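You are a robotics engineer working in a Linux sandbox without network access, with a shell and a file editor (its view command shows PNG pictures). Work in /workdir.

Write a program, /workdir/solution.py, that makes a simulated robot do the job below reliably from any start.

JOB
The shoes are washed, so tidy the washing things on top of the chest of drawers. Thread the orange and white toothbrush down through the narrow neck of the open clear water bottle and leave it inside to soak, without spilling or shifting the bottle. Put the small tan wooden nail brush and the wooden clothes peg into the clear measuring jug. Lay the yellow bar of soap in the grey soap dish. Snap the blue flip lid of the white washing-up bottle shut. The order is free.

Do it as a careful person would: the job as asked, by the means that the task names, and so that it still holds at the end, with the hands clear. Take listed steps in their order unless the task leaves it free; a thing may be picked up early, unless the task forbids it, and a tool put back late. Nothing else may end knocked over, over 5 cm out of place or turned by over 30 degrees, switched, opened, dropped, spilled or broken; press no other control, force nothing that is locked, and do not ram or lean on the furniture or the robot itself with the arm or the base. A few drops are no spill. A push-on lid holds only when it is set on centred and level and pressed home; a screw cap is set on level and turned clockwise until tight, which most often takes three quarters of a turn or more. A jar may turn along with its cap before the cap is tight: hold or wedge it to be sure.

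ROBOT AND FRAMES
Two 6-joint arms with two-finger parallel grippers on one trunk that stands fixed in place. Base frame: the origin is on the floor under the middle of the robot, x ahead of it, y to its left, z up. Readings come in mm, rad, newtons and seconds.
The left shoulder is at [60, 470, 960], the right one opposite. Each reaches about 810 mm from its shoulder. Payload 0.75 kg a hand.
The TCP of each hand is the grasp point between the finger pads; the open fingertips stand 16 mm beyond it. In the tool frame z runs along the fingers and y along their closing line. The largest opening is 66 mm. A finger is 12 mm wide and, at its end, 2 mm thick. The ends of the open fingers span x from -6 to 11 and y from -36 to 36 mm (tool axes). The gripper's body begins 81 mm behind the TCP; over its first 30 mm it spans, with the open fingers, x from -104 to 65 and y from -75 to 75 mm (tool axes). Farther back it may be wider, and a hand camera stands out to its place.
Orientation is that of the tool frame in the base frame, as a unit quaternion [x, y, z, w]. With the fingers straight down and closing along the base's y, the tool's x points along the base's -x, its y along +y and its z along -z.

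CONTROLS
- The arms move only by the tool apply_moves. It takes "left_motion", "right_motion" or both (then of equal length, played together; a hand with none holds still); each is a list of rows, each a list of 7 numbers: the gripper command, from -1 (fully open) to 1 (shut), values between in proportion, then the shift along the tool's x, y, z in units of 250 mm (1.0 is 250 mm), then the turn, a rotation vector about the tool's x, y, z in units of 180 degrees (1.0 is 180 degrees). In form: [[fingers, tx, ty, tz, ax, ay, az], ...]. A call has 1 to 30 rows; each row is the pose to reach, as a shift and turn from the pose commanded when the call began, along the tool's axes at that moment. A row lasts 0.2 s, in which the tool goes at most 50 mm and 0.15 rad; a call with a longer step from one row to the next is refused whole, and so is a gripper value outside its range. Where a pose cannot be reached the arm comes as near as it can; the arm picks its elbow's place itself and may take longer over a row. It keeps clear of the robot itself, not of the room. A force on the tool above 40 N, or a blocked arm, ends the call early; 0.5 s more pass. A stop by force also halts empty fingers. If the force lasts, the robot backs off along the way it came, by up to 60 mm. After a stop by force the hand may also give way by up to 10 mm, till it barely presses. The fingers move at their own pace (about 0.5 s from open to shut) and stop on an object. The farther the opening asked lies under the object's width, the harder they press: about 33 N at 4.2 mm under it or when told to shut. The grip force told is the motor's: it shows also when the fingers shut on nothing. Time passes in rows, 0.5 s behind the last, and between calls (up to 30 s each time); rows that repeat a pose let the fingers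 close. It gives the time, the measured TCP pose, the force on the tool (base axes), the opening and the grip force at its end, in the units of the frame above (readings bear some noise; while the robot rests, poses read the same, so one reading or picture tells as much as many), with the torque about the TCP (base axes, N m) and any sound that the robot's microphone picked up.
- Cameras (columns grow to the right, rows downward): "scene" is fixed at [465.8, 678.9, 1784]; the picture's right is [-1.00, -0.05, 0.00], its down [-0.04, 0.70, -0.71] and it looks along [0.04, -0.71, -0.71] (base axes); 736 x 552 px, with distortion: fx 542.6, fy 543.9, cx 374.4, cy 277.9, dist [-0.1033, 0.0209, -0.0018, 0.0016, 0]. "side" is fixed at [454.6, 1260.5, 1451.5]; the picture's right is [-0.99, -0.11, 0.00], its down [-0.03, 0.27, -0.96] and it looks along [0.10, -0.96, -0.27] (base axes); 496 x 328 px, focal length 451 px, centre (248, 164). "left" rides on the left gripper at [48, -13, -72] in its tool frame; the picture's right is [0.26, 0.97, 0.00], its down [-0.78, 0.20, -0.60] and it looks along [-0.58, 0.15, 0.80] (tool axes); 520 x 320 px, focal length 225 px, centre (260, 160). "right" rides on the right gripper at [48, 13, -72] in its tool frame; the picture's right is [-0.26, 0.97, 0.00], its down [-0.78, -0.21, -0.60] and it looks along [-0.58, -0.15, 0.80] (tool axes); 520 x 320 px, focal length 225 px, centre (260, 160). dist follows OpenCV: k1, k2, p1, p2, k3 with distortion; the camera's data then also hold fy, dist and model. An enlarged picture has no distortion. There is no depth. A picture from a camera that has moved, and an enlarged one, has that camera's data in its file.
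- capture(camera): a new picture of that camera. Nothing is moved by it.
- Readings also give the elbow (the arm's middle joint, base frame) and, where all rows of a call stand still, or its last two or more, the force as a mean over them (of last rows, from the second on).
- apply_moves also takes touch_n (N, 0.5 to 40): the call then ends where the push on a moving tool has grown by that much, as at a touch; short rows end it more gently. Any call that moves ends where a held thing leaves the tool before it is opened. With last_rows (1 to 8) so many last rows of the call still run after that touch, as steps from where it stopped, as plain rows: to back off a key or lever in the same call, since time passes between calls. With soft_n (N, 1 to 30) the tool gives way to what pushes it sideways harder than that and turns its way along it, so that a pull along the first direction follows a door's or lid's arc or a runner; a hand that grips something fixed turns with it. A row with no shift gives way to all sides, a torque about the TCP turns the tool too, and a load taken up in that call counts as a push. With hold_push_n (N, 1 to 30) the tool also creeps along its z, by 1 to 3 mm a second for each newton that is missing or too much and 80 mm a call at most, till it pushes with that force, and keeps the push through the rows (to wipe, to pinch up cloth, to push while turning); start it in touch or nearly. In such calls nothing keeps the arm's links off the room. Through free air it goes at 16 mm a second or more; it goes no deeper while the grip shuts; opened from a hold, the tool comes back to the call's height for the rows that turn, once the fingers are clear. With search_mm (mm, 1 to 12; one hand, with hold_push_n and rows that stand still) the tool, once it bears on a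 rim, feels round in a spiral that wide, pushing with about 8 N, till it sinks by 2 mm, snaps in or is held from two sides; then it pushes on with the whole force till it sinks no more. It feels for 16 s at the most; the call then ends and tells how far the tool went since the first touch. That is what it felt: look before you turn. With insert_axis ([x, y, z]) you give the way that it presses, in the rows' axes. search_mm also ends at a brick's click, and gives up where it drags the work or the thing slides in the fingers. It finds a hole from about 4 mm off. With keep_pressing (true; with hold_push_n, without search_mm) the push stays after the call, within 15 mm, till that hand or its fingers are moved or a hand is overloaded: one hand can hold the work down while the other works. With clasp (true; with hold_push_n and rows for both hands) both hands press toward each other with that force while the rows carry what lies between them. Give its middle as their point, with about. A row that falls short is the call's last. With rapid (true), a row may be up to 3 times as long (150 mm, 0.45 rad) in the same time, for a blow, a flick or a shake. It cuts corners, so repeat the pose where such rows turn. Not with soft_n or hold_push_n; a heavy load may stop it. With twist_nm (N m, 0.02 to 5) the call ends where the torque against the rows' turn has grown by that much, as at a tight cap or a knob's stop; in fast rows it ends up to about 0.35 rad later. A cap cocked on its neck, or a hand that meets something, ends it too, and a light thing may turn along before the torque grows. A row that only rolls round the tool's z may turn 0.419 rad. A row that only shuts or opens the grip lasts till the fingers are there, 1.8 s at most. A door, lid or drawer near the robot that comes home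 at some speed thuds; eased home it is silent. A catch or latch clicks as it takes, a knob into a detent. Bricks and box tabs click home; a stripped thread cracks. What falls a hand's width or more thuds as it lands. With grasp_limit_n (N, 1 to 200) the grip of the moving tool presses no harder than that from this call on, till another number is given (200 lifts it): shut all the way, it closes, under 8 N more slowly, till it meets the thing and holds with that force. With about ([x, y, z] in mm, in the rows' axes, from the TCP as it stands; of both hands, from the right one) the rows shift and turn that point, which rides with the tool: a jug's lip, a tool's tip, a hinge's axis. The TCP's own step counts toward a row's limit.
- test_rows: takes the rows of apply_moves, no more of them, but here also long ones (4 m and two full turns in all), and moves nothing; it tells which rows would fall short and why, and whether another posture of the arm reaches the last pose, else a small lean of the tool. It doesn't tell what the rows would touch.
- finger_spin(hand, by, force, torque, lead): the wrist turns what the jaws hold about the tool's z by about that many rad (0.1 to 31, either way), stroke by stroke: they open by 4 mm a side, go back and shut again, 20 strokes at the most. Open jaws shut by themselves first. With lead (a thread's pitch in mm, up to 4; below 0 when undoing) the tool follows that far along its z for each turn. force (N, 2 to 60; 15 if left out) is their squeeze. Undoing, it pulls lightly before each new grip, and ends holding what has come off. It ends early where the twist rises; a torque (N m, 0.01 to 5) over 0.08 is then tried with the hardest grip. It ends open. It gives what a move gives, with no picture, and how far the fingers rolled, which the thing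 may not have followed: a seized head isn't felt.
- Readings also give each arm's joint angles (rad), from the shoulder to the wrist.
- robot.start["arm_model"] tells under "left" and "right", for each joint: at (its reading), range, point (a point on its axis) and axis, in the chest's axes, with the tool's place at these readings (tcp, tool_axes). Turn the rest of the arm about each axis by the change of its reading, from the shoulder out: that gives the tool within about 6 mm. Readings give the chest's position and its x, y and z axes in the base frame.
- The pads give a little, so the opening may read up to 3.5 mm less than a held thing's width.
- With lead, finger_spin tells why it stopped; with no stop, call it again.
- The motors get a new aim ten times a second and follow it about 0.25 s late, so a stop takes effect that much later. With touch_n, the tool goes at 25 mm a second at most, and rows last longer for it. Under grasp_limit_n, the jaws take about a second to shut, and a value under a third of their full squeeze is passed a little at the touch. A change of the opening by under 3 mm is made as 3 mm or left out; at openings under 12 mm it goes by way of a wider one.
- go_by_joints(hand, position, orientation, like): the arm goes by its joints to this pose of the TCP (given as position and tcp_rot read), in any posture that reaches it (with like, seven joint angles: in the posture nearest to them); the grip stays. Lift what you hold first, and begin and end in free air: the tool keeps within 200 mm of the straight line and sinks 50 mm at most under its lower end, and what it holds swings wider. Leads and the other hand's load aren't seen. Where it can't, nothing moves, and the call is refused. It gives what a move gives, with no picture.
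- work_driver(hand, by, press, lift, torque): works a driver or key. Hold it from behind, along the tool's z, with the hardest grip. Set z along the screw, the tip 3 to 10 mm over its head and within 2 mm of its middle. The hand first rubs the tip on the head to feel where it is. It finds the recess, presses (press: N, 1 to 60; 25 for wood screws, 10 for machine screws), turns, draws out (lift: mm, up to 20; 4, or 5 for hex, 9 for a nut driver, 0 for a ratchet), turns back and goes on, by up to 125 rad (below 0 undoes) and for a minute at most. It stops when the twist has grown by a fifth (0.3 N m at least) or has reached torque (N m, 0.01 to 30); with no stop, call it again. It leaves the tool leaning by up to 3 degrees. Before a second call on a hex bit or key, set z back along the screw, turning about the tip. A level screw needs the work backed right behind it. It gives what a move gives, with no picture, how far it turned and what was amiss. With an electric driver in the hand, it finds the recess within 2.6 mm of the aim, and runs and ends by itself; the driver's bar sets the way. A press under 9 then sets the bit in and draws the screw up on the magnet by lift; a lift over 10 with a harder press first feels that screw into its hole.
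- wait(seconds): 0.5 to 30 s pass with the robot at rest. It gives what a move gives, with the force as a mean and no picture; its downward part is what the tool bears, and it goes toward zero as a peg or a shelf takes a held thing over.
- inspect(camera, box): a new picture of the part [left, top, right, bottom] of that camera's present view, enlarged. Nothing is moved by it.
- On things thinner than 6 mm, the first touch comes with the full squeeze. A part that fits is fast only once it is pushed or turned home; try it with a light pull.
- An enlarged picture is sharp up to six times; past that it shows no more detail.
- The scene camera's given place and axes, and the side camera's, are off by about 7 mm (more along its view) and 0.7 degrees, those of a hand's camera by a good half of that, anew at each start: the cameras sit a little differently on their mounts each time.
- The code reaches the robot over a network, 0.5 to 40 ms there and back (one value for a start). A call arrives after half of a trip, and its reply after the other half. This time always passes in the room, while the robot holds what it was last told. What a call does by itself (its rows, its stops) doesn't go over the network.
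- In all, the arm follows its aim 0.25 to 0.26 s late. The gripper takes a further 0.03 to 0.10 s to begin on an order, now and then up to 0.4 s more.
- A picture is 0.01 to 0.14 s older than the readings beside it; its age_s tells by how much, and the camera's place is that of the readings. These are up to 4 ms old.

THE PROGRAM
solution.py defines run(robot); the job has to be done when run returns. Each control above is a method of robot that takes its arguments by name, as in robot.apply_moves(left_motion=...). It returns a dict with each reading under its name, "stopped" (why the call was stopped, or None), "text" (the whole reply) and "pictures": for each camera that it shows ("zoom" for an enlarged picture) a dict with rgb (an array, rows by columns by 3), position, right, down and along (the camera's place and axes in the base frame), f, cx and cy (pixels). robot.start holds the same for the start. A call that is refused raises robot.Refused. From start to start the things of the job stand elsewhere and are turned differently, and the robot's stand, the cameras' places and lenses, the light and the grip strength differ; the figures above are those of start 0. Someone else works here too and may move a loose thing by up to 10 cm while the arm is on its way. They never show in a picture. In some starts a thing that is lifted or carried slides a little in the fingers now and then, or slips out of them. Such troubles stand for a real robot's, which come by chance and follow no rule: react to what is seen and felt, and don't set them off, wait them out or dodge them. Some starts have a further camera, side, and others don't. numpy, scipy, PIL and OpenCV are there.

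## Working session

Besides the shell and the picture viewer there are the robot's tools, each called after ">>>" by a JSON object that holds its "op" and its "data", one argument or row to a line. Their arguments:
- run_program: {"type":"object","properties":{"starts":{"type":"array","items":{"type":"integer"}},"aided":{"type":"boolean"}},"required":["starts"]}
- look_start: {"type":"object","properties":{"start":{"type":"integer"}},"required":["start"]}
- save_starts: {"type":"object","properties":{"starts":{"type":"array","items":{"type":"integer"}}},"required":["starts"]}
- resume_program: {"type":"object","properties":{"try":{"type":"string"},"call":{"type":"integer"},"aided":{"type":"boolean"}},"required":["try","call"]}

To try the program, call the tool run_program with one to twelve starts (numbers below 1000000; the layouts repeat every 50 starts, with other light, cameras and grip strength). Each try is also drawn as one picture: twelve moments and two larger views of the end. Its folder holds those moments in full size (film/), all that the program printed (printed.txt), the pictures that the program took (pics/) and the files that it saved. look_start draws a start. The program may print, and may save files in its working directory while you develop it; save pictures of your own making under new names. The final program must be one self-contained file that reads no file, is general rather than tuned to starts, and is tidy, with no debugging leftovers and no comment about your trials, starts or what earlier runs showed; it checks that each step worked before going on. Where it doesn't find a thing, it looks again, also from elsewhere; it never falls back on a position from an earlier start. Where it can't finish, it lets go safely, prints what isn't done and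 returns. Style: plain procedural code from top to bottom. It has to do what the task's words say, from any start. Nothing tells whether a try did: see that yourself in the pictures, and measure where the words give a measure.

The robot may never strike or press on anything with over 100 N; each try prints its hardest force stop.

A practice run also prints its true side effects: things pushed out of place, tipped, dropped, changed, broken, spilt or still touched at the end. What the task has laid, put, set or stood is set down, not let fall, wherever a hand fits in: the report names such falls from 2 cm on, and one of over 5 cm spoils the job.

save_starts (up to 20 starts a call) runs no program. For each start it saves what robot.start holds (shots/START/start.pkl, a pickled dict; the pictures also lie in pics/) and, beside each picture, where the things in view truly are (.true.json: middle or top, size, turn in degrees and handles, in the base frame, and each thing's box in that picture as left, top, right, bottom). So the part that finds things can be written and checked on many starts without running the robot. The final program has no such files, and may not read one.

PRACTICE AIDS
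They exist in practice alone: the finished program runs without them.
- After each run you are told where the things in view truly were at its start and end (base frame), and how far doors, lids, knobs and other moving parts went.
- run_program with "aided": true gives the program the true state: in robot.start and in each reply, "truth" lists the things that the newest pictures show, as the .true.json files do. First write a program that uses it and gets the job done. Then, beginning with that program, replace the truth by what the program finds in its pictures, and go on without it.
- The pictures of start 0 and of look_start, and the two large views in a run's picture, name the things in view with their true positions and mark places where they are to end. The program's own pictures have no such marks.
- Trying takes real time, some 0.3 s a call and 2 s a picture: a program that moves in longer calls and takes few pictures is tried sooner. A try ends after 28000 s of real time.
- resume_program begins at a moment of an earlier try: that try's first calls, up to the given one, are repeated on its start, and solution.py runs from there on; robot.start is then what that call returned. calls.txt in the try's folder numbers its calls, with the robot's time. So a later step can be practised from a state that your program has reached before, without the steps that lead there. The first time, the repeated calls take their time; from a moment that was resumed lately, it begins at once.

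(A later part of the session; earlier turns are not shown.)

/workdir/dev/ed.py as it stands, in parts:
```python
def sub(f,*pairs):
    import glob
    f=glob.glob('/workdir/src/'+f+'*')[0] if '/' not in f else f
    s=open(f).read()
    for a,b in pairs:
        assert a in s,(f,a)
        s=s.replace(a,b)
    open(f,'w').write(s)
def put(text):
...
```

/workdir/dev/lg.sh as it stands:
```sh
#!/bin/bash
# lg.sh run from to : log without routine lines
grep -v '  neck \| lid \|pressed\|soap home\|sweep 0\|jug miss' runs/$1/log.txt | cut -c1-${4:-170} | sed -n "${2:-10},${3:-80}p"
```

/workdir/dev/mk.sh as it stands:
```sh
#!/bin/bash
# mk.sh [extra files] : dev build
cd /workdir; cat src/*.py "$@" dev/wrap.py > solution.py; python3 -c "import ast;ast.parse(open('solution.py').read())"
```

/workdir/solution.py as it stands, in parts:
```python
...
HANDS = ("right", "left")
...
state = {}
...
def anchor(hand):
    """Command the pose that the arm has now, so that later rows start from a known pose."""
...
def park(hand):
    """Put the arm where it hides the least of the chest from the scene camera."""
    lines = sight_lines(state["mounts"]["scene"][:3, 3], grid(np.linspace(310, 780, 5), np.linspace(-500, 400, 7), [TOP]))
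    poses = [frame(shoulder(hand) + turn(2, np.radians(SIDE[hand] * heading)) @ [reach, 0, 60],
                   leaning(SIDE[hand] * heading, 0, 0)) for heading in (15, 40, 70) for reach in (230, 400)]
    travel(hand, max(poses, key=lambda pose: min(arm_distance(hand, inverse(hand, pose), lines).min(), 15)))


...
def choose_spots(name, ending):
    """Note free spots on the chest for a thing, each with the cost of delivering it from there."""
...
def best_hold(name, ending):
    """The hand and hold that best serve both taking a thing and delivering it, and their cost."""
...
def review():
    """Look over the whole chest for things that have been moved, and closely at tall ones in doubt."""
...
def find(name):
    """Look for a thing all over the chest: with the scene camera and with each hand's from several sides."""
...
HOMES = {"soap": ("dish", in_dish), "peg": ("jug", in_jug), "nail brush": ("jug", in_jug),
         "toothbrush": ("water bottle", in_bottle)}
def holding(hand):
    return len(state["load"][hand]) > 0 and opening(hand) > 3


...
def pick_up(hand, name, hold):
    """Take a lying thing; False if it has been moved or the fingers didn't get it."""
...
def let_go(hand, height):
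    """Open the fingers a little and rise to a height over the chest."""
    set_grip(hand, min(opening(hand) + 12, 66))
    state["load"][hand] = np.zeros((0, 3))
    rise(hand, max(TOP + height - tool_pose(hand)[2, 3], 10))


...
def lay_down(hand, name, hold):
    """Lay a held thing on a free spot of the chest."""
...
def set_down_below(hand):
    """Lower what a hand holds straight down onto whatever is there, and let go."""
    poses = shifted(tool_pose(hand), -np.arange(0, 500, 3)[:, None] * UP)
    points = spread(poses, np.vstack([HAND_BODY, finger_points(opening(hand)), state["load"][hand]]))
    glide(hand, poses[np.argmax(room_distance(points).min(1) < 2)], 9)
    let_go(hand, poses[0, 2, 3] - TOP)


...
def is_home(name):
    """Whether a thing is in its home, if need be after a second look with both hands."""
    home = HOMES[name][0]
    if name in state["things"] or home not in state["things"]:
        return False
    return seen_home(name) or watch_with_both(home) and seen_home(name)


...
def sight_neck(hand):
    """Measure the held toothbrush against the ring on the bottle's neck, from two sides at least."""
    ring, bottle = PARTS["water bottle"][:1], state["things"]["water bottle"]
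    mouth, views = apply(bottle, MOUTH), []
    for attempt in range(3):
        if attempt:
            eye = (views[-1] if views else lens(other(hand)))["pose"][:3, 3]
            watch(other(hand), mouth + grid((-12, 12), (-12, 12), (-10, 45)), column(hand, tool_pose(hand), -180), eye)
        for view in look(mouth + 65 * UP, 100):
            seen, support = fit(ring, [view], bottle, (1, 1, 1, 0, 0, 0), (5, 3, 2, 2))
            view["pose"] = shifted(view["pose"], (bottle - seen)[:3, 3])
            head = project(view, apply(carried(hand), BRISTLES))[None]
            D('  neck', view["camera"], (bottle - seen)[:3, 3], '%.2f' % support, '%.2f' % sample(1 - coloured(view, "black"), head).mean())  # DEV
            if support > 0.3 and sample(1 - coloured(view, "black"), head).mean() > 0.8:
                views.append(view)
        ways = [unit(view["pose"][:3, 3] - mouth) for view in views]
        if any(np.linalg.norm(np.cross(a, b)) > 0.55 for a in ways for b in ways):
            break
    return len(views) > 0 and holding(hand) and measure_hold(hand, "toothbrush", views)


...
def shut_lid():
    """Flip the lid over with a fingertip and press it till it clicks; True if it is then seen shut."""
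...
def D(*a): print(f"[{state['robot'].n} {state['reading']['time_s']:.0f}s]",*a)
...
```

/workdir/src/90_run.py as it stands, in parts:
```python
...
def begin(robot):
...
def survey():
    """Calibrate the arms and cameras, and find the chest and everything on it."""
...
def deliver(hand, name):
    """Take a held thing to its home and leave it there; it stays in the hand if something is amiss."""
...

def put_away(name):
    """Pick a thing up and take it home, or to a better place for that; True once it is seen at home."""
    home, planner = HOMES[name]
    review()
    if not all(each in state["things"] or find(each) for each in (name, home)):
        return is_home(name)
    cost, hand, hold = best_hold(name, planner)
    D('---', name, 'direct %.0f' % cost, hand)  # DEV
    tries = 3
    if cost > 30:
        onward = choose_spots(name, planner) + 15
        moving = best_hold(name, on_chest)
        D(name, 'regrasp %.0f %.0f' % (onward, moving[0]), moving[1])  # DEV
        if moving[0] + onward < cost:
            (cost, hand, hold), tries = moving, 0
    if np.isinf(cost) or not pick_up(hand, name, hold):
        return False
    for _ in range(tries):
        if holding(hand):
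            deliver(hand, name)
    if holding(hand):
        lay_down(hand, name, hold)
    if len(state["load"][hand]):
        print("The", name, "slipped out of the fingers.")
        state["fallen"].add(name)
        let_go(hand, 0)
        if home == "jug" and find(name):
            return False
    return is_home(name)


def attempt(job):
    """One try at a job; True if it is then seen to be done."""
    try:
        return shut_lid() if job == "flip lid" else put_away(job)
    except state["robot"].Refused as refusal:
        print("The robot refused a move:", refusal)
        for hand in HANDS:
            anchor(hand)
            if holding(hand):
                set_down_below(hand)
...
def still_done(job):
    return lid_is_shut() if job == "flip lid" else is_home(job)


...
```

```bash
cd /workdir; dev/lg.sh 019_start109 10 90 170
```

```text
[54 119s] sight washing-up bottle [ 640.2 -296.9] 0 support 1.56 3
   # 66 apply_moves {'heard': 'click'}
[79 148s] --- soap direct 3 right
[85 159s] sight soap [ 377.2 -299.5] 21 support 2.35 3
[87 165s] grasp miss [-1.1 -0.4 -0.7]
[89 168s] bring soap cost 2 [ 491.4 -175.2  889.4]
[94 174s] sight dish [ 490.8 -176. ] 83 support 1.19 3
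[97 174s] hold soap [ 1.  -0.2 -2.6] [ 4.3 -2.9  0.2] support 1.44 3 w 53.1
[112 189s] --- peg direct 50 left
[112 189s] peg regrasp 65 0 left
[119 214s] sight peg [491.9 231.9] 27 support 2.44 3
[122 219s] grasp miss [ 0.3 -1.2 -0.3]
[124 222s] bring peg cost 48 [599.2  75.1 999.1]
[128 230s] sight jug [593.4  77.3] 0 support 0.89 2
[131 230s] hold peg [ 1.5 -0.6 -0.8] [-0.1 -1.6 -0.6] support 1.40 3 w 10.9
[139 240s] filling jug 8.2 2.0
[147 248s] --- nail brush direct 39 left
[147 248s] nail brush regrasp 52 2 right
[154 279s] sight nail brush [405.4 -95.1] 29 support 2.38 3
The nail brush has been moved.
[163 292s] --- nail brush direct 65 right
[163 292s] nail brush regrasp 52 2 right
[169 315s] sight nail brush [405.4 -94.8] 29 support 2.12 3
[174 323s] grasp miss [-0.9  0.1 -1. ]
[176 325s] lay down nail brush [372.  -74.5 889. ] 2.299999999999997
[188 348s] --- nail brush direct 39 left
[188 348s] nail brush regrasp 53 1 left
[194 378s] sight nail brush [ 371.2 -105.6] 89 support 1.77 3
[197 384s] grasp miss [-0.3 -0.9 -0.7]
[199 387s] bring nail brush cost 40 [ 598.1   75.5 1007.5]
[203 395s] sight jug [593.8  77.6] -5 support 0.71 2
[206 395s] hold nail brush [ 2.8 -0.1 -3.6] [-0.7  2.8  0. ] support 1.46 3 w 35.0
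[214 405s] filling jug 89.5 1.8
[222 413s] --- toothbrush direct 6 right
[228 426s] sight toothbrush [461.2  18.9] 110 support 2.12 3
[230 432s] grasp miss [-0.3  0.1  0.5]
[232 435s] bring toothbrush cost 5 [ 602.1 -140.4 1090. ]
[237 443s] sight water bottle [ 615.8 -136.4] 0 support 1.02 3
[240 443s] hold toothbrush [ 0.5 -0.   1.2] [ 2.9 19.  -1. ] support 1.97 3 w 12.9
[240 443s] bring toothbrush cost inf [ 626.4 -135.6 1090. ]
[240 443s] bring toothbrush cost inf [ 626.4 -135.6 1090. ]
[240 443s] bring toothbrush cost inf [ 626.4 -135.6 1090. ]
[240 443s] lay down toothbrush [407.  -41.9 877.6] 0.0
[252 466s] --- toothbrush direct 3 right
[257 478s] sight toothbrush [405.9  40. ] 90 support 1.36 2
[259 484s] grasp miss [-0.7 -0.6  0.2]
[261 487s] bring toothbrush cost 3 [ 604.4 -137.2 1090. ]
[265 496s] sight water bottle [ 615.3 -137.4] 0 support 0.99 2
[267 496s] hold toothbrush [ 0.3 -0.   2.2] [ 1.6  1.6 -0.1] support 1.43 2 w 13.2
[272 500s] hold toothbrush [-1.9 -0.1 -0.3] [ 9.4 -0.6 -0.3] support 2.53 4 w 13.2
[284 510s] enter True 1.0,-0.4,7.2 0.5,-1.2,5.4 0.3,-0.9,5.0 0.4,-0.6,3.0 -0.0,-1.0,2.1 -0.5,-1.2,0.0 -0.9,-0.2,-2.7 -0.3,0.3,-5.4 0.1,0.3,-7.5 -0.0,0.3,-10.0
[293 524s] down -0,1,1 0,1,1 1,-0,1 1,0,1 0,0,1 -1,-1,0 -0,-0,-2 0,0,-2 -0,1,-2
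[297 527s] filling water bottle 5.1 2.0
[308 536s] filling jug 233.2 1.0
[309 536s] filling jug 233.1 1.0
[310 536s] filling water bottle 17.7 1.0
All done.
```

```bash
cd /workdir; cat dev/ed.py; cat dev/names.py
```

```text
def sub(f,*pairs):
    import glob
    f=glob.glob('/workdir/src/'+f+'*')[0] if '/' not in f else f
    s=open(f).read()
    for a,b in pairs:
        assert a in s,(f,a)
        s=s.replace(a,b)
    open(f,'w').write(s)
def put(text):
    "replace top-level functions of the same name in src"
    import glob,re
    for d in re.split(r'\n\n\n(?=def )',text.strip('\n')):
        name=d[:d.index('(')+1];hit=False
        for f in sorted(glob.glob('/workdir/src/*.py')):
            s=open(f).read()
            if '\n'+name in s:
                a=s.index('\n'+name)+1;b=s.find('\n\n\n',a);b=len(s.rstrip()) if b<0 else b
                open(f,'w').write(s[:a]+d+s[b:]);hit=True;last=(f,d)
        if not hit:
            f,p=last;s=open(f).read();open(f,'w').write(s.replace(p,p+'\n\n\n'+d));last=(f,d)
def drop(*names):
    import glob
    for name in names:
        for f in glob.glob('/workdir/src/*.py'):
            s=open(f).read()
            if '\ndef '+name+'(' in s:
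                a=s.index('\ndef '+name+'(')+1;open(f,'w').write(s[:a]+s[s.index('\n\n\n',a)+3:])
"undefined / unused top-level names"
import ast,sys,builtins
t=ast.parse(open(sys.argv[1]).read());defs=set(dir(builtins));top=set()
for n in ast.walk(t):
    if isinstance(n,(ast.FunctionDef,ast.ClassDef)): defs.add(n.name)
    if isinstance(n,ast.Name) and isinstance(n.ctx,ast.Store): defs.add(n.id)
    if isinstance(n,ast.arg): defs.add(n.arg)
    if isinstance(n,ast.ExceptHandler): defs.add(n.name)
    if isinstance(n,ast.alias): defs.add(n.asname or n.name)
used={n.id for n in ast.walk(t) if isinstance(n,ast.Name) and isinstance(n.ctx,ast.Load)}
print('undefined',used-defs,'unused',defs-used-set(dir(builtins)))
```

```bash
cd /workdir; cat > /tmp/e.py <<'EOF'
import sys; sys.path.insert(0,'dev')
from ed import *
put('''def put_away(name):
    """Pick a thing up and take it home, or to a better place for that; True once it is seen at home."""
    home, planner = HOMES[name]
    review()
    if not all(each in state["things"] or find(each) for each in (name, home)):
        return is_home(name)
    cost, hand, hold = best_hold(name, planner)
    D('---', name, 'direct %.0f' % cost, hand)  # DEV
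    tries = 3
    if cost > 30:
        onward = choose_spots(name, planner) + 15
        moving = best_hold(name, on_chest)
        D(name, 'regrasp %.0f %.0f' % (onward, moving[0]), moving[1])  # DEV
        if moving[0] + onward < cost:
            (cost, hand, hold), tries = moving, 0
    if np.isinf(cost) or not pick_up(hand, name, hold):
        return False
    for _ in range(tries):
        if holding(hand):
            deliver(hand, name)
    if holding(hand):
        lay_down(hand, name, hold)
    if len(state["load"][hand]):
        print("The", name, "slipped out of the fingers.")
        state["fallen"].add(name)
        let_go(hand, 0)
        if home == "jug" and find(name):
            return False
    return is_home(name)


def recover(refusal):
    """After a refused call, set down what is held and go on from where the arms stand."""
    print("The robot refused a call:", refusal)
    for hand in HANDS:
        anchor(hand)
        if holding(hand):
            set_down_below(hand)
        state["load"][hand] = np.zeros((0, 3))


def attempt(job):
    """One try at a job; True if it is then seen to be done."""
    try:
        return shut_lid() if job == "flip lid" else put_away(job)
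    except state["robot"].Refused as refusal:
        recover(refusal)
        return False


def run(robot):
    """Do the jobs one by one, check them all once more, and go back to those that don't hold."""
    begin(robot)
    jobs, done = ["flip lid", *HOMES], []
    try:
        survey()
        for _ in range(3):
            done += [job for job in jobs if job not in done and any(attempt(job) for _ in range(4))]
            review()
            done = [job for job in done if still_done(job)]
            if len(done) == len(jobs):
                break
        for hand in HANDS:
            park(hand)
    except robot.Refused as refusal:
        recover(refusal)
    undone = [job for job in jobs if job not in done]
    print("Not done: " + ", ".join(undone) if undone else "All done.")
''')
sub('80',('''    for attempt in range(3):
        if attempt:
''','''    for from_elsewhere in (False, True, True):
        if from_elsewhere:
'''))
EOF
python3 /tmp/e.py; cat > dev/final.sh <<'EOF'
#!/bin/bash
# final.sh : clean build
cd /workdir; cat src/*.py | grep -v '# DEV$' > solution.py; python3 dev/names.py solution.py; wc -l solution.py
EOF
chmod +x dev/final.sh; dev/final.sh; dev/mk.sh; tail -5 src/90_run.py
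```

```text
undefined set() unused {None, 'run', '_'}
1683 solution.py
            park(hand)
    except robot.Refused as refusal:
        recover(refusal)
    undone = [job for job in jobs if job not in done]
    print("Not done: " + ", ".join(undone) if undone else "All done.")
```

>>> {"op": "run_program", "data": {
  "starts": [220,222,223,224,225,227,228,229,230,231,232,234]
}}

```text
start 220: the program ran to its end; ended at 395 s after 258 calls; force stops 0; side effects: none; picture: runs/020_start220/film.png
truly, at the start (base frame, mm): toothbrush middle [403.0, -26.0, 868.0], turned -9.0 degrees; water bottle middle [588.0, 18.0, 966.0], turned -5.0 degrees; clothes peg middle [455.0, 195.0, 865.0], turned 131.0 degrees; measuring jug middle [630.0, 225.0, 932.0], turned 68.0 degrees; nail brush middle [354.0, 95.0, 877.0], turned -31.0 degrees; washing up bottle flip lid middle [600.0, -300.0, 1074.0], turned to 150.0 degrees (shut 0.0, open 150.0); bar of soap middle [355.0, -173.0, 875.0], turned 93.0 degrees; soap dish middle [519.0, -250.0, 872.0], turned 136.0 degrees; washing up bottle middle [640.0, -300.0, 963.0], turned 90.0 degrees; light switch rocker middle [736.0, -480.0, 1243.0], turned to 7.0 degrees (shut -7.0, open 7.0)
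truly, at the end (base frame, mm): toothbrush middle [584.0, 24.0, 959.0], turned 127.0 degrees; water bottle middle [588.0, 18.0, 966.0], turned -5.0 degrees; clothes peg middle [607.0, 196.0, 870.0], turned 127.0 degrees; measuring jug middle [631.0, 225.0, 932.0], turned 68.0 degrees; nail brush middle [639.0, 217.0, 908.0], turned 172.0 degrees; washing up bottle flip lid middle [640.0, -300.0, 1070.0], turned to -0.0 degrees (shut 0.0, open 150.0); bar of soap middle [520.0, -254.0, 884.0], turned 139.0 degrees; soap dish middle [519.0, -250.0, 872.0], turned 136.0 degrees; washing up bottle middle [640.0, -300.0, 963.0], turned 90.0 degrees
truly, parts that move: washing up bottle flip lid turns from 0 (shut) to 150 (open) degrees: 150 at the start, -0 to 150 on the way, -0 at the end; light switch rocker turns from -7 (shut) to 7 (open) degrees: 7 at the start, 7 to 7 on the way, 7 at the end; top chest drawer slides from 0 (shut) to 313 (open) mm: 0 at the start, 0 to 0 on the way, 0 at the end; second chest drawer slides from 0 (shut) to 313 (open) mm: 0 at the start, 0 to 0 on the way, 0 at the end
All done.
 real 1203s cpu 87s

start 222: the program ran to its end; ended at 491 s after 295 calls; force stops 0; side effects: none; picture: runs/020_start222/film.png
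truly, at the start (base frame, mm): toothbrush middle [529.0, -145.0, 868.0], turned 81.0 degrees; water bottle middle [699.0, -238.0, 966.0], turned -172.0 degrees; clothes peg middle [374.0, 74.0, 865.0], turned -68.0 degrees; measuring jug middle [621.0, 78.0, 932.0], turned 18.0 degrees; nail brush middle [362.0, -137.0, 877.0], turned 55.0 degrees; washing up bottle flip lid middle [600.0, -400.0, 1074.0], turned to 150.0 degrees (shut 0.0, open 150.0); bar of soap middle [436.0, -284.0, 875.0], turned -4.0 degrees; soap dish middle [386.0, -394.0, 872.0], turned 3.0 degrees; washing up bottle middle [640.0, -400.0, 963.0], turned 90.0 degrees
truly, at the end (base frame, mm): toothbrush middle [695.0, -237.0, 959.0], turned 173.0 degrees; water bottle middle [699.0, -238.0, 966.0], turned -172.0 degrees; clothes peg middle [615.0, 70.0, 869.0], turned 165.0 degrees; measuring jug middle [621.0, 77.0, 932.0], turned 18.0 degrees; nail brush middle [597.0, 50.0, 918.0], turned 75.0 degrees; washing up bottle flip lid middle [640.0, -400.0, 1070.0], turned to -0.0 degrees (shut 0.0, open 150.0); bar of soap middle [386.0, -394.0, 884.0], turned 3.0 degrees; soap dish middle [386.0, -394.0, 872.0], turned 3.0 degrees; washing up bottle middle [640.0, -400.0, 963.0], turned 90.0 degrees
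truly, parts that move: washing up bottle flip lid turns from 0 (shut) to 150 (open) degrees: 150 at the start, -0 to 150 on the way, -0 at the end; light switch rocker turns from -7 (shut) to 7 (open) degrees: 7 at the start, 7 to 7 on the way, 7 at the end; top chest drawer slides from 0 (shut) to 313 (open) mm: 0 at the start, 0 to 0 on the way, 0 at the end; second chest drawer slides from 0 (shut) to 313 (open) mm: 0 at the start, 0 to 0 on the way, 0 at the end
All done.
 real 1249s cpu 122s

start 223: the program ran to its end; ended at 395 s after 241 calls; force stops 0; side effects: none; picture: runs/020_start223/film.png
truly, at the start (base frame, mm): toothbrush middle [437.0, -4.0, 868.0], turned 70.0 degrees; water bottle middle [702.0, -162.0, 966.0], turned -15.0 degrees; clothes peg middle [448.0, 135.0, 865.0], turned -149.0 degrees; measuring jug middle [654.0, 149.0, 932.0], turned 126.0 degrees; nail brush middle [354.0, 172.0, 877.0], turned 113.0 degrees; washing up bottle flip lid middle [600.0, -300.0, 1074.0], turned to 150.0 degrees (shut 0.0, open 150.0); bar of soap middle [359.0, -148.0, 875.0], turned 7.0 degrees; soap dish middle [403.0, -317.0, 872.0], turned -54.0 degrees; washing up bottle middle [640.0, -300.0, 963.0], turned 90.0 degrees; light switch rocker middle [736.0, -480.0, 1243.0], turned to 7.0 degrees (shut -7.0, open 7.0)
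truly, at the end (base frame, mm): toothbrush middle [698.0, -162.0, 959.0], turned -174.0 degrees; water bottle middle [702.0, -162.0, 966.0], turned -15.0 degrees; clothes peg middle [698.0, 137.0, 900.0], turned -139.0 degrees; measuring jug middle [654.0, 149.0, 932.0], turned 126.0 degrees; nail brush middle [642.0, 143.0, 910.0], turned 44.0 degrees; washing up bottle flip lid middle [640.0, -300.0, 1070.0], turned to -0.0 degrees (shut 0.0, open 150.0); bar of soap middle [402.0, -317.0, 884.0], turned -53.0 degrees; soap dish middle [403.0, -317.0, 872.0], turned -54.0 degrees
truly, parts that move: washing up bottle flip lid turns from 0 (shut) to 150 (open) degrees: 150 at the start, -0 to 150 on the way, -0 at the end; light switch rocker turns from -7 (shut) to 7 (open) degrees: 7 at the start, 7 to 7 on the way, 7 at the end; top chest drawer slides from 0 (shut) to 313 (open) mm: 0 at the start, 0 to 0 on the way, 0 at the end; second chest drawer slides from 0 (shut) to 313 (open) mm: 0 at the start, 0 to 0 on the way, 0 at the end
All done.
 real 1110s cpu 93s

start 224: the program ran to its end; ended at 452 s after 279 calls; force stops 9, the hardest at 40 N; side effects: none; picture: runs/020_start224/film.png
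truly, at the start (base frame, mm): toothbrush middle [526.0, -160.0, 868.0], turned 105.0 degrees; water bottle middle [704.0, -291.0, 966.0], turned 92.0 degrees; clothes peg middle [469.0, 101.0, 865.0], turned 99.0 degrees; measuring jug middle [575.0, 93.0, 932.0], turned 84.0 degrees; nail brush middle [398.0, -83.0, 877.0], turned 10.0 degrees; washing up bottle flip lid middle [600.0, -400.0, 1074.0], turned to 150.0 degrees (shut 0.0, open 150.0); bar of soap middle [444.0, -233.0, 875.0], turned -85.0 degrees; soap dish middle [379.0, -419.0, 872.0], turned -140.0 degrees; washing up bottle middle [640.0, -400.0, 963.0], turned 90.0 degrees
truly, at the end (base frame, mm): toothbrush middle [700.0, -291.0, 959.0], turned 178.0 degrees; water bottle middle [704.0, -291.0, 966.0], turned 92.0 degrees; clothes peg middle [597.0, 57.0, 899.0], turned -39.0 degrees; measuring jug middle [575.0, 94.0, 932.0], turned 84.0 degrees; nail brush middle [565.0, 63.0, 909.0], turned 78.0 degrees; washing up bottle flip lid middle [640.0, -400.0, 1070.0], turned to -0.0 degrees (shut 0.0, open 150.0); bar of soap middle [377.0, -419.0, 884.0], turned -139.0 degrees; soap dish middle [379.0, -419.0, 872.0], turned -139.0 degrees; washing up bottle middle [640.0, -400.0, 963.0], turned 90.0 degrees
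truly, parts that move: washing up bottle flip lid turns from 0 (shut) to 150 (open) degrees: 150 at the start, -0 to 150 on the way, -0 at the end; light switch rocker turns from -7 (shut) to 7 (open) degrees: 7 at the start, 7 to 7 on the way, 7 at the end; top chest drawer slides from 0 (shut) to 313 (open) mm: 0 at the start, 0 to 0 on the way, 0 at the end; second chest drawer slides from 0 (shut) to 313 (open) mm: 0 at the start, 0 to 0 on the way, 0 at the end
All done.
 real 1252s cpu 93s

start 225: the program ran to its end; ended at 684 s after 387 calls; force stops 0; side effects: none; picture: runs/020_start225/film.png
truly, at the start (base frame, mm): toothbrush middle [481.0, 4.0, 868.0], turned -106.0 degrees; water bottle middle [582.0, -77.0, 966.0], turned -40.0 degrees; clothes peg middle [506.0, 223.0, 865.0], turned -59.0 degrees; measuring jug middle [628.0, 105.0, 932.0], turned 72.0 degrees; nail brush middle [381.0, 87.0, 877.0], turned -14.0 degrees; washing up bottle flip lid middle [600.0, -300.0, 1074.0], turned to 150.0 degrees (shut 0.0, open 150.0); bar of soap middle [370.0, -122.0, 875.0], turned 48.0 degrees; soap dish middle [441.0, -320.0, 872.0], turned 49.0 degrees; washing up bottle middle [640.0, -300.0, 963.0], turned 90.0 degrees; light switch rocker middle [736.0, -480.0, 1243.0], turned to 7.0 degrees (shut -7.0, open 7.0)
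truly, at the end (base frame, mm): toothbrush middle [579.0, -81.0, 959.0], turned -121.0 degrees; water bottle middle [582.0, -77.0, 966.0], turned -40.0 degrees; clothes peg middle [624.0, 99.0, 870.0], turned -97.0 degrees; measuring jug middle [629.0, 105.0, 932.0], turned 72.0 degrees; nail brush middle [554.0, 71.0, 878.0], turned 106.0 degrees; washing up bottle flip lid middle [640.0, -300.0, 1070.0], turned to -0.0 degrees (shut 0.0, open 150.0); bar of soap middle [440.0, -319.0, 884.0], turned 50.0 degrees; soap dish middle [441.0, -320.0, 872.0], turned 50.0 degrees
truly, parts that move: washing up bottle flip lid turns from 0 (shut) to 150 (open) degrees: 150 at the start, -0 to 150 on the way, -0 at the end; light switch rocker turns from -7 (shut) to 7 (open) degrees: 7 at the start, 7 to 7 on the way, 7 at the end; top chest drawer slides from 0 (shut) to 313 (open) mm: 0 at the start, 0 to 0 on the way, 0 at the end; second chest drawer slides from 0 (shut) to 313 (open) mm: 0 at the start, 0 to 0 on the way, 0 at the end
Not done: nail brush
 real 1780s cpu 210s

start 227: the program ran to its end; ended at 424 s after 254 calls; force stops 0; side effects: none; picture: runs/020_start227/film.png
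truly, at the start (base frame, mm): toothbrush middle [439.0, 65.0, 868.0], turned 159.0 degrees; water bottle middle [604.0, 122.0, 966.0], turned -118.0 degrees; clothes peg middle [381.0, 362.0, 865.0], turned -12.0 degrees; measuring jug middle [572.0, 321.0, 932.0], turned 114.0 degrees; nail brush middle [432.0, 145.0, 877.0], turned 178.0 degrees; washing up bottle flip lid middle [600.0, -200.0, 1074.0], turned to 150.0 degrees (shut 0.0, open 150.0); bar of soap middle [372.0, -165.0, 875.0], turned -142.0 degrees; soap dish middle [520.0, -212.0, 872.0], turned 119.0 degrees
truly, at the end (base frame, mm): toothbrush middle [600.0, 122.0, 959.0], turned -171.0 degrees; water bottle middle [604.0, 122.0, 966.0], turned -118.0 degrees; clothes peg middle [586.0, 319.0, 869.0], turned 155.0 degrees; measuring jug middle [572.0, 321.0, 932.0], turned 114.0 degrees; nail brush middle [577.0, 288.0, 908.0], turned -28.0 degrees; washing up bottle flip lid middle [640.0, -200.0, 1070.0], turned to -0.0 degrees (shut 0.0, open 150.0); bar of soap middle [519.0, -212.0, 884.0], turned -60.0 degrees; soap dish middle [518.0, -213.0, 872.0], turned 119.0 degrees
truly, parts that move: washing up bottle flip lid turns from 0 (shut) to 150 (open) degrees: 150 at the start, -0 to 150 on the way, -0 at the end; light switch rocker turns from -7 (shut) to 7 (open) degrees: 7 at the start, 7 to 7 on the way, 7 at the end; top chest drawer slides from 0 (shut) to 313 (open) mm: 0 at the start, 0 to 0 on the way, 0 at the end; second chest drawer slides from 0 (shut) to 313 (open) mm: 0 at the start, 0 to 0 on the way, 0 at the end
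All done.
 real 1095s cpu 90s

start 228: the program ran to its end; ended at 552 s after 289 calls; force stops 0; side effects: none; picture: runs/020_start228/film.png
truly, at the start (base frame, mm): toothbrush middle [424.0, -45.0, 868.0], turned -31.0 degrees; water bottle middle [573.0, -58.0, 966.0], turned -85.0 degrees; clothes peg middle [508.0, 81.0, 865.0], turned 99.0 degrees; measuring jug middle [641.0, 172.0, 932.0], turned 164.0 degrees; nail brush middle [371.0, 74.0, 877.0], turned 75.0 degrees; washing up bottle flip lid middle [600.0, -350.0, 1074.0], turned to 150.0 degrees (shut 0.0, open 150.0); bar of soap middle [377.0, -183.0, 875.0], turned 72.0 degrees; soap dish middle [476.0, -383.0, 872.0], turned 37.0 degrees; washing up bottle middle [640.0, -350.0, 963.0], turned 90.0 degrees; light switch rocker middle [736.0, -530.0, 1243.0], turned to 7.0 degrees (shut -7.0, open 7.0)
truly, at the end (base frame, mm): toothbrush middle [570.0, -62.0, 959.0], turned -127.0 degrees; water bottle middle [573.0, -58.0, 966.0], turned -85.0 degrees; clothes peg middle [662.0, 187.0, 869.0], turned 159.0 degrees; measuring jug middle [642.0, 171.0, 932.0], turned 163.0 degrees; nail brush middle [648.0, 147.0, 910.0], turned -79.0 degrees; washing up bottle flip lid middle [640.0, -350.0, 1070.0], turned to -0.0 degrees (shut 0.0, open 150.0); bar of soap middle [475.0, -383.0, 884.0], turned 38.0 degrees; soap dish middle [476.0, -383.0, 872.0], turned 38.0 degrees
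truly, parts that move: washing up bottle flip lid turns from 0 (shut) to 150 (open) degrees: 150 at the start, -0 to 150 on the way, -0 at the end; light switch rocker turns from -7 (shut) to 7 (open) degrees: 7 at the start, 7 to 7 on the way, 7 at the end; top chest drawer slides from 0 (shut) to 313 (open) mm: 0 at the start, 0 to 0 on the way, 0 at the end; second chest drawer slides from 0 (shut) to 313 (open) mm: 0 at the start, 0 to 0 on the way, 0 at the end
All done.
 real 1407s cpu 131s

start 229: the program ran to its end; ended at 712 s after 419 calls; force stops 2, the hardest at 40 N; side effects: none; picture: runs/020_start229/film.png
truly, at the start (base frame, mm): toothbrush middle [489.0, 181.0, 868.0], turned -101.0 degrees; water bottle middle [662.0, 115.0, 966.0], turned -9.0 degrees; clothes peg middle [472.0, 357.0, 865.0], turned -56.0 degrees; measuring jug middle [648.0, 286.0, 932.0], turned -5.0 degrees; nail brush middle [360.0, 223.0, 877.0], turned 36.0 degrees; washing up bottle flip lid middle [600.0, -200.0, 1074.0], turned to 150.0 degrees (shut 0.0, open 150.0); bar of soap middle [364.0, -7.0, 875.0], turned 54.0 degrees; soap dish middle [441.0, -212.0, 872.0], turned -96.0 degrees
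truly, at the end (base frame, mm): toothbrush middle [659.0, 112.0, 958.0], turned 10.0 degrees; water bottle middle [662.0, 115.0, 966.0], turned -9.0 degrees; clothes peg middle [631.0, 297.0, 869.0], turned -17.0 degrees; measuring jug middle [648.0, 285.0, 932.0], turned -5.0 degrees; nail brush middle [634.0, 267.0, 909.0], turned -16.0 degrees; washing up bottle flip lid middle [640.0, -200.0, 1070.0], turned to -0.0 degrees (shut 0.0, open 150.0); bar of soap middle [438.0, -214.0, 884.0], turned 85.0 degrees; soap dish middle [440.0, -212.0, 872.0], turned -96.0 degrees
truly, parts that move: washing up bottle flip lid turns from 0 (shut) to 150 (open) degrees: 150 at the start, -0 to 150 on the way, -0 at the end; light switch rocker turns from -7 (shut) to 7 (open) degrees: 7 at the start, 7 to 7 on the way, 7 at the end; top chest drawer slides from 0 (shut) to 313 (open) mm: 0 at the start, 0 to 0 on the way, 0 at the end; second chest drawer slides from 0 (shut) to 313 (open) mm: 0 at the start, 0 to 0 on the way, 0 at the end
All done.
 real 1651s cpu 168s

start 230: the program ran to its end; ended at 414 s after 232 calls; force stops 3, the hardest at 40 N; side effects: none; picture: runs/020_start230/film.png
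truly, at the start (base frame, mm): toothbrush middle [566.0, -100.0, 868.0], turned -153.0 degrees; water bottle middle [638.0, -282.0, 966.0], turned -40.0 degrees; clothes peg middle [446.0, 139.0, 865.0], turned 74.0 degrees; measuring jug middle [645.0, 113.0, 932.0], turned -111.0 degrees; nail brush middle [394.0, -48.0, 877.0], turned 172.0 degrees; washing up bottle flip lid middle [600.0, -400.0, 1074.0], turned to 150.0 degrees (shut 0.0, open 150.0); bar of soap middle [370.0, -132.0, 875.0], turned -11.0 degrees; soap dish middle [410.0, -430.0, 872.0], turned 150.0 degrees; washing up bottle middle [640.0, -400.0, 963.0], turned 90.0 degrees
truly, at the end (base frame, mm): toothbrush middle [635.0, -277.0, 959.0], turned 123.0 degrees; water bottle middle [638.0, -282.0, 966.0], turned -40.0 degrees; clothes peg middle [649.0, 105.0, 869.0], turned -10.0 degrees; measuring jug middle [645.0, 113.0, 932.0], turned -111.0 degrees; nail brush middle [655.0, 126.0, 889.0], turned -101.0 degrees; washing up bottle flip lid middle [640.0, -400.0, 1070.0], turned to -0.0 degrees (shut 0.0, open 150.0); bar of soap middle [409.0, -429.0, 884.0], turned -29.0 degrees; soap dish middle [410.0, -430.0, 872.0], turned 150.0 degrees
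truly, parts that move: washing up bottle flip lid turns from 0 (shut) to 150 (open) degrees: 150 at the start, -0 to 150 on the way, -0 at the end; light switch rocker turns from -7 (shut) to 7 (open) degrees: 7 at the start, 7 to 7 on the way, 7 at the end; top chest drawer slides from 0 (shut) to 313 (open) mm: 0 at the start, 0 to 0 on the way, 0 at the end; second chest drawer slides from 0 (shut) to 313 (open) mm: 0 at the start, 0 to 0 on the way, 0 at the end
All done.
 real 1035s cpu 93s

start 231: the program ran to its end; ended at 557 s after 455 calls; force stops 0; side effects: soap was dropped, not set down; picture: runs/020_start231/film.png
truly, at the start (base frame, mm): toothbrush middle [470.0, 26.0, 868.0], turned -85.0 degrees; water bottle middle [555.0, -192.0, 966.0], turned -7.0 degrees; clothes peg middle [464.0, 213.0, 865.0], turned -11.0 degrees; measuring jug middle [658.0, 182.0, 932.0], turned -163.0 degrees; nail brush middle [391.0, -90.0, 877.0], turned -8.0 degrees; washing up bottle flip lid middle [600.0, -300.0, 1074.0], turned to 150.0 degrees (shut 0.0, open 150.0); bar of soap middle [418.0, -210.0, 875.0], turned 170.0 degrees; soap dish middle [453.0, -335.0, 872.0], turned -108.0 degrees; washing up bottle middle [640.0, -300.0, 963.0], turned 90.0 degrees; light switch rocker middle [736.0, -480.0, 1243.0], turned to 7.0 degrees (shut -7.0, open 7.0)
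truly, at the end (base frame, mm): toothbrush middle [557.0, -194.0, 959.0], turned 121.0 degrees; water bottle middle [559.0, -198.0, 966.0], turned 4.0 degrees; clothes peg middle [669.0, 196.0, 869.0], turned -36.0 degrees; measuring jug middle [658.0, 180.0, 932.0], turned -163.0 degrees; nail brush middle [668.0, 185.0, 891.0], turned 117.0 degrees; washing up bottle flip lid middle [640.0, -300.0, 1070.0], turned to -0.0 degrees (shut 0.0, open 150.0); bar of soap middle [389.0, -269.0, 875.0], turned 57.0 degrees; soap dish middle [453.0, -335.0, 872.0], turned -108.0 degrees; washing up bottle middle [640.0, -300.0, 963.0], turned 90.0 degrees
truly, parts that move: washing up bottle flip lid turns from 0 (shut) to 150 (open) degrees: 150 at the start, -0 to 150 on the way, -0 at the end; light switch rocker turns from -7 (shut) to 7 (open) degrees: 7 at the start, 7 to 7 on the way, 7 at the end; top chest drawer slides from 0 (shut) to 313 (open) mm: 0 at the start, 0 to 0 on the way, 0 at the end; second chest drawer slides from 0 (shut) to 313 (open) mm: 0 at the start, 0 to 0 on the way, 0 at the end
Not done: soap
 real 1568s cpu 143s

start 232: the program ran to its end; ended at 418 s after 272 calls; force stops 0; side effects: none; picture: runs/020_start232/film.png
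truly, at the start (base frame, mm): toothbrush middle [508.0, -156.0, 868.0], turned -108.0 degrees; water bottle middle [707.0, -244.0, 966.0], turned 20.0 degrees; clothes peg middle [344.0, 67.0, 865.0], turned 18.0 degrees; measuring jug middle [510.0, 111.0, 932.0], turned 175.0 degrees; nail brush middle [358.0, -17.0, 877.0], turned -177.0 degrees; washing up bottle flip lid middle [600.0, -400.0, 1074.0], turned to 150.0 degrees (shut 0.0, open 150.0); bar of soap middle [383.0, -176.0, 875.0], turned 154.0 degrees; soap dish middle [383.0, -377.0, 872.0], turned 90.0 degrees; washing up bottle middle [640.0, -400.0, 963.0], turned 90.0 degrees
truly, at the end (base frame, mm): toothbrush middle [703.0, -243.0, 959.0], turned 166.0 degrees; water bottle middle [707.0, -244.0, 966.0], turned 20.0 degrees; clothes peg middle [523.0, 132.0, 870.0], turned 7.0 degrees; measuring jug middle [511.0, 108.0, 932.0], turned 175.0 degrees; nail brush middle [521.0, 102.0, 912.0], turned -79.0 degrees; washing up bottle flip lid middle [640.0, -400.0, 1070.0], turned to -0.0 degrees (shut 0.0, open 150.0); bar of soap middle [383.0, -377.0, 884.0], turned 90.0 degrees; soap dish middle [383.0, -377.0, 872.0], turned 90.0 degrees; washing up bottle middle [640.0, -400.0, 963.0], turned 90.0 degrees
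truly, parts that move: washing up bottle flip lid turns from 0 (shut) to 150 (open) degrees: 150 at the start, -0 to 150 on the way, -0 at the end; light switch rocker turns from -7 (shut) to 7 (open) degrees: 7 at the start, 7 to 7 on the way, 7 at the end; top chest drawer slides from 0 (shut) to 313 (open) mm: 0 at the start, 0 to 0 on the way, 0 at the end; second chest drawer slides from 0 (shut) to 313 (open) mm: 0 at the start, 0 to 0 on the way, 0 at the end
All done.
 real 1139s cpu 86s

start 234: the program ran to its end; ended at 390 s after 228 calls; force stops 0; side effects: none; picture: runs/020_start234/film.png
truly, at the start (base frame, mm): toothbrush middle [471.0, 118.0, 868.0], turned 6.0 degrees; water bottle middle [484.0, 17.0, 966.0], turned -60.0 degrees; clothes peg middle [356.0, 257.0, 865.0], turned -163.0 degrees; measuring jug middle [574.0, 271.0, 932.0], turned 22.0 degrees; nail brush middle [357.0, 183.0, 877.0], turned 4.0 degrees; washing up bottle flip lid middle [600.0, -200.0, 1074.0], turned to 150.0 degrees (shut 0.0, open 150.0); bar of soap middle [373.0, -182.0, 875.0], turned -154.0 degrees; soap dish middle [544.0, -226.0, 872.0], turned -106.0 degrees
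truly, at the end (base frame, mm): toothbrush middle [480.0, 23.0, 959.0], turned 123.0 degrees; water bottle middle [484.0, 17.0, 966.0], turned -60.0 degrees; clothes peg middle [573.0, 244.0, 869.0], turned -149.0 degrees; measuring jug middle [574.0, 271.0, 932.0], turned 21.0 degrees; nail brush middle [564.0, 267.0, 888.0], turned 133.0 degrees; washing up bottle flip lid middle [640.0, -200.0, 1070.0], turned to -0.0 degrees (shut 0.0, open 150.0); bar of soap middle [545.0, -225.0, 884.0], turned 73.0 degrees; soap dish middle [544.0, -226.0, 872.0], turned -106.0 degrees
truly, parts that move: washing up bottle flip lid turns from 0 (shut) to 150 (open) degrees: 150 at the start, -0 to 150 on the way, -0 at the end; light switch rocker turns from -7 (shut) to 7 (open) degrees: 7 at the start, 7 to 7 on the way, 7 at the end; top chest drawer slides from 0 (shut) to 313 (open) mm: 0 at the start, 0 to 0 on the way, 0 at the end; second chest drawer slides from 0 (shut) to 313 (open) mm: 0 at the start, 0 to 0 on the way, 0 at the end
All done.
 real 1089s cpu 80s
```

```bash
cd /workdir; dev/lg.sh 020_start225 10 90 170; echo =====; dev/lg.sh 020_start231 1 100 170
```

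```text
[52 118s] sight washing-up bottle [ 640.5 -303. ] 0 support 1.47 3
   # 63 apply_moves {'heard': 'click'}
[74 148s] --- soap direct 1 right
[80 161s] sight soap [ 373.7 -124.1] 47 support 2.31 3
[85 169s] grasp miss [0.5 0.5 0. ]
[87 171s] bring soap cost 1 [ 445.2 -320.8  889.6]
[92 176s] sight dish [ 443.1 -322.1] 49 support 0.98 3
[95 176s] hold soap [ 2.6  0.  -3.9] [ 1.1  8.3 -0.1] support 0.60 3 w 52.8
[95 176s] bring soap cost 1 [ 442.2 -324.1  893.4]
[99 178s] sight dish [ 442.8 -322. ] 50 support 0.96 3
[102 178s] hold soap [-2.9  0.1  0. ] [ 3.  -4.1  0. ] support 1.04 3 w 52.8
[116 197s] --- peg direct 61 left
[116 197s] peg regrasp 76 0 left
[123 221s] sight peg [511.4 220.2] 121 support 2.79 3
[125 227s] grasp miss [-0.4  0.2  0.1]
[127 229s] bring peg cost 61 [ 622.3   90.7 1007.5]
[131 238s] sight jug [628.8  88.6] 0 support 0.67 2
[134 238s] hold peg [ 9.   0.4 -3. ] [ 1.5  5.4 -0.3] support 1.15 3 w 11.1
[134 238s] bring peg cost 73 [ 620.3   91.5 1007.5]
[138 245s] sight jug [628.3  87.6] 0 support 0.79 2
[141 245s] hold peg [-1.6  0.3  3. ] [-1.3 -4.9 -0. ] support 1.67 3 w 11.1
[149 254s] filling jug 20.1 2.0
[155 263s] --- nail brush direct 47 left
[155 263s] nail brush regrasp 62 0 left
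[162 292s] sight nail brush [396.8  12.1] 160 support 2.29 3
The nail brush has been moved.
[169 306s] --- nail brush direct 47 left
[169 306s] nail brush regrasp 63 0 left
[176 335s] sight nail brush [396.8  12.9] 161 support 2.00 3
[178 341s] grasp miss [ 0.1  1.2 -0. ]
[180 344s] bring nail brush cost 45 [ 621.3  102.  1015.2]
   # 181 apply_moves {'heard': 'thud'}
[181 348s] stop left stopped in row 12 (left hand): the held thing left the tool; the commanded  q3 1.01
The left arm was stopped in row 12 (left hand): the held thing left the tool; the commanded pose is now the measured one
The nail brush slipped out of the fingers.
[204 396s] sight nail brush [544.7  65.2] -74 support 4.44 8
[208 396s] --- nail brush direct inf None
[208 396s] nail brush regrasp 63 inf None
[212 396s] --- nail brush direct inf None
[212 396s] nail brush regrasp 63 inf None
[216 396s] --- toothbrush direct 36 right
[216 396s] toothbrush regrasp 19 5 right
[222 427s] sight toothbrush [493.8  11.4] -77 support 1.87 3
The toothbrush has been moved.
[229 443s] --- toothbrush direct 35 right
[229 443s] toothbrush regrasp 19 11 right
[235 459s] sight toothbrush [494.1  11.1] -77 support 1.42 3
[241 468s] grasp miss [0.8 0.6 2.7]
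[243 471s] lay down toothbrush [ 443.  -106.2  878.5] 0.0
[255 494s] --- toothbrush direct 4 right
[261 514s] sight toothbrush [ 448.1 -107. ] -61 support 1.67 2
[263 520s] grasp miss [-0.1  0.1  0.9]
[265 522s] bring toothbrush cost 4 [ 579.7  -90.6 1090. ]
[269 530s] sight water bottle [585.9 -80.7] 0 support 1.05 2
[271 530s] hold toothbrush [ 1.  -0.1  0.8] [-2.8  1.  -0.4] support 1.30 2 w 13.2
[273 530s] hold toothbrush [1.  0.1 0.9] [-0.5  0.1  0.2] support 1.18 2 w 13.2
[282 539s] enter True 1.1,-2.7,11.3 -1.7,-2.3,7.8 -1.9,-1.5,3.3 -0.9,-0.9,2.3 -0.2,-0.3,-2.6 0.2,-0.7,-5.6 -0.1,-0.6,-10.2
[291 556s] down 2,-1,-0 2,0,-1 1,1,-1 0,1,-2 0,0,-2 0,-1,2 0,0,-0 -0,-0,-0 1,-0,-0
[295 559s] filling water bottle 13.5 1.4
[309 582s] sight dish [ 442.8 -322.1] 49 support 1.67 3
[313 582s] filling jug 55.1 1.0
[315 582s] filling water bottle 14.0 1.4
[321 591s] --- nail brush direct inf None
[321 591s] nail brush regrasp 63 inf None
[325 591s] --- nail brush direct inf None
[325 591s] nail brush regrasp 63 inf None
[329 591s] --- nail brush direct inf None
[329 591s] nail brush regrasp 63 inf None
[333 591s] --- nail brush direct inf None
[333 591s] nail brush regrasp 63 inf None
[344 629s] sight dish [ 442.9 -322.3] 49 support 1.60 3
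[348 629s] filling jug 54.5 1.0
[350 629s] filling water bottle 14.1 1.4
[356 638s] --- nail brush direct inf None
[356 638s] nail brush regrasp 63 inf None
[360 638s] --- nail brush direct inf None
[360 638s] nail brush regrasp 63 inf None
[364 638s] --- nail brush direct inf None
[364 638s] nail brush regrasp 63 inf None
[368 638s] --- nail brush direct inf None
[368 638s] nail brush regrasp 63 inf None
=====
[40 80s] sight soap [ 417.8 -212.3] 170 support 7.65 18
[40 80s] sight nail brush [391.2 -93. ] 172 support 8.92 18
[40 80s] sight peg [465.1 208.9] 168 support 7.44 18
[40 80s] sight toothbrush [470.2  22.2] -86 support 11.37 18
[40 80s] sight dish [ 452.3 -337.9] 72 support 6.60 18
[40 80s] sight jug [674.6 181.8] 0 support 2.49 18
[40 80s] sight water bottle [ 554.5 -195.7] 0 support 3.59 18
[40 80s] sight washing-up bottle [ 638.6 -303.8] 0 support 1.41 18
[40 80s] sight cap [699.8 -54.4] 0 support 6.15 18
[54 115s] sight washing-up bottle [ 638.5 -303.9] 0 support 1.74 3
   # 66 apply_moves {'heard': 'click'}
[79 144s] --- soap direct 5 right
[85 157s] sight soap [ 417.7 -213. ] 171 support 1.62 3
[87 162s] grasp miss [-0.7 -0.  -0.8]
[89 164s] bring soap cost 3 [ 451.5 -337.8  890.1]
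[90 168s] stop right stopped in row 11 (right hand): the held thing left the tool; the commanded q3 1.56
The right arm was stopped in row 11 (right hand): the held thing left the tool; the commanded pose is now the measured one
The soap slipped out of the fingers.
[103 184s] sight dish [ 452.4 -337.8] 71 support 2.31 3
[132 231s] sight soap [ 388.6 -272.2] 55 support 2.31 10
[132 231s] --- soap direct inf None
[132 231s] soap regrasp 19 inf None
[138 231s] --- soap direct inf None
[138 231s] soap regrasp 19 inf None
[144 231s] --- soap direct inf None
[144 231s] soap regrasp 19 inf None
[150 231s] --- peg direct 63 left
[150 231s] peg regrasp 76 0 left
[158 268s] sight peg [465.  209.5] 169 support 2.46 3
[160 273s] grasp miss [-0.1 -1.1 -0.1]
[162 276s] bring peg cost 61 [ 667.7  187.6 1007.5]
[166 284s] sight jug [673.5 181.9] 0 support 0.80 2
[169 284s] hold peg [ 1.1  0.6 -5.2] [  0.1 -33.4  -0.5] support 1.96 3 w 11.2
[169 284s] bring peg cost 63 [ 666.6  187.7 1007.5]
[173 286s] sight jug [674. 182.] -165 support 0.81 2
[176 286s] hold peg [-0.5  0.1 -0.3] [ 0.4  0.  -0.1] support 2.08 3 w 11.2
[184 294s] filling jug 11.6 1.8
[193 306s] --- nail brush direct 48 left
[193 306s] nail brush regrasp 62 0 right
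[200 335s] sight nail brush [391.3 -93.8] 172 support 2.35 3
[202 340s] grasp miss [-0.5 -0.3 -0.8]
[204 343s] bring nail brush cost 46 [ 664.8  195.1 1015.2]
[208 352s] sight jug [673.6 182.2] 0 support 0.81 2
[211 352s] hold nail brush [-0.9  0.4 -0.1] [ 3.1  0.  -0.1] support 1.46 3 w 35.0
[219 362s] filling jug 151.0 1.5
[227 370s] --- toothbrush direct 15 right
[232 385s] sight toothbrush [470.1  24.9] -86 support 1.22 2
[238 395s] grasp miss [0.2 0.8 1.5]
[240 397s] bring toothbrush cost 10 [ 544.4 -188.5 1090. ]
[244 410s] sight water bottle [ 554.7 -195.4] 0 support 1.12 2
[246 410s] hold toothbrush [4.8 0.1 1.4] [-1.5  0.2  0.1] support 0.47 2 w 12.9
[253 413s] hold toothbrush [-2.1  0.  -0.4] [-3.2  0.4  0.1] support 2.27 6 w 12.9
[266 424s] enter True -0.3,-1.1,9.3 0.4,-1.3,7.7 0.4,-0.9,7.5 0.6,-0.5,5.7 0.4,-0.7,2.6 -0.2,-0.5,1.2 -0.2,0.2,-0.2 -0.7,0.1,-2.4 -0.3,0.4,-5.2 -0.6,0.5,-7.0 -0.4,0.7,-9.
[275 436s] stalled ['0,2,-2', '0,1,-2', '1,1,-2', '1,-2,-3', '1,-0,-2', '0,0,0', '-2,2,-1', '-4,2,7', '-4,3,10']
[276 441s] bring toothbrush cost 3 [ 545.3 -188.9 1090. ]
[280 445s] sight water bottle [ 558.9 -201.6] 0 support 0.78 2
[282 445s] hold toothbrush [-3.4 -0.  -0.4] [1.7 1.5 0.1] support 0.71 2 w 12.9
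[289 449s] hold toothbrush [ 2.7  0.1 -0.6] [1.2 0.4 0.5] support 2.93 6 w 12.9
[299 457s] enter False -0.5,-0.2,6.1 0.0,-0.6,5.1 -0.0,-0.7,3.6 0.4,-0.6,2.2 0.5,-0.6,1.4 0.6,-1.1,1.1 0.8,-0.7,1.0 1.1,-0.6,0.2
[306 459s] hold toothbrush [0.7 0.2 0.1] [1.3 0.3 0.5] support 2.98 6 w 12.9
[321 472s] enter False -0.8,-1.3,11.3 -0.6,0.5,8.3 -0.9,0.4,7.6 -0.3,0.6,6.1 0.1,0.5,5.4 -0.2,0.2,4.4 0.1,-1.4,3.1 0.6,-1.4,1.8 1.1,-1.3,1.5 0.7,-1.5,1.3 1.1,-1.7,1.0 0.5
[328 473s] hold toothbrush [-0.  -0.1  0.3] [1.4 1.1 0.4] support 3.03 6 w 12.9
[340 484s] enter False -0.7,-0.3,9.4 -0.5,-0.6,7.4 -0.3,-1.9,4.8 -0.3,-2.1,2.7 0.4,-2.1,2.9 0.1,-2.1,2.8 1.0,-2.1,1.1 0.9,-1.2,0.5 0.8,-0.3,0.1 0.9,0.0,-0.1
[348 487s] hold toothbrush [ 0.7 -0.2  0.3] [1.4 0.8 0.1] support 2.95 6 w 12.9
[362 498s] enter True 0.2,1.5,4.7 0.4,1.3,4.4 0.3,1.6,2.9 0.1,1.6,2.6 -0.1,1.1,2.3 -0.8,0.8,1.9 -1.0,-0.1,0.3 -0.1,-0.2,-2.2 0.9,-0.1,-4.9 1.0,-0.1,-5.5 1.2,0.1,-6.3 0.5,
[371 510s] down 0,1,-3 0,1,-2 0,0,-2 1,-1,-2 1,1,-2 0,-0,-1 -0,1,-2 -0,0,-1 -2,2,3
[375 513s] filling water bottle 15.7 1.3
[385 525s] filling jug 269.5 1.0
[386 525s] filling jug 269.7 1.0
[387 525s] filling water bottle 23.5 1.0
[393 525s] --- soap direct inf None
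[393 525s] soap regrasp 16 inf None
[399 525s] --- soap direct inf None
[399 525s] soap regrasp 16 inf None
[405 525s] --- soap direct inf None
[405 525s] soap regrasp 16 inf None
[411 525s] --- soap direct inf None
[411 525s] soap regrasp 16 inf None
[419 525s] filling jug 270.0 1.0
[420 525s] filling jug 269.9 1.0
[421 525s] filling water bottle 23.2 1.0
[427 525s] --- soap direct inf None
[427 525s] soap regrasp 16 inf None
[433 525s] --- soap direct inf None
[433 525s] soap regrasp 16 inf None
[439 525s] --- soap direct inf None
[439 525s] soap regrasp 16 inf None
[445 525s] --- soap direct inf None
[445 525s] soap regrasp 16 inf None
[453 525s] filling jug 270.3 1.0
[454 525s] filling jug 270.4 1.0
[455 525s] filling water bottle 23.4 1.0
Not done: soap
```

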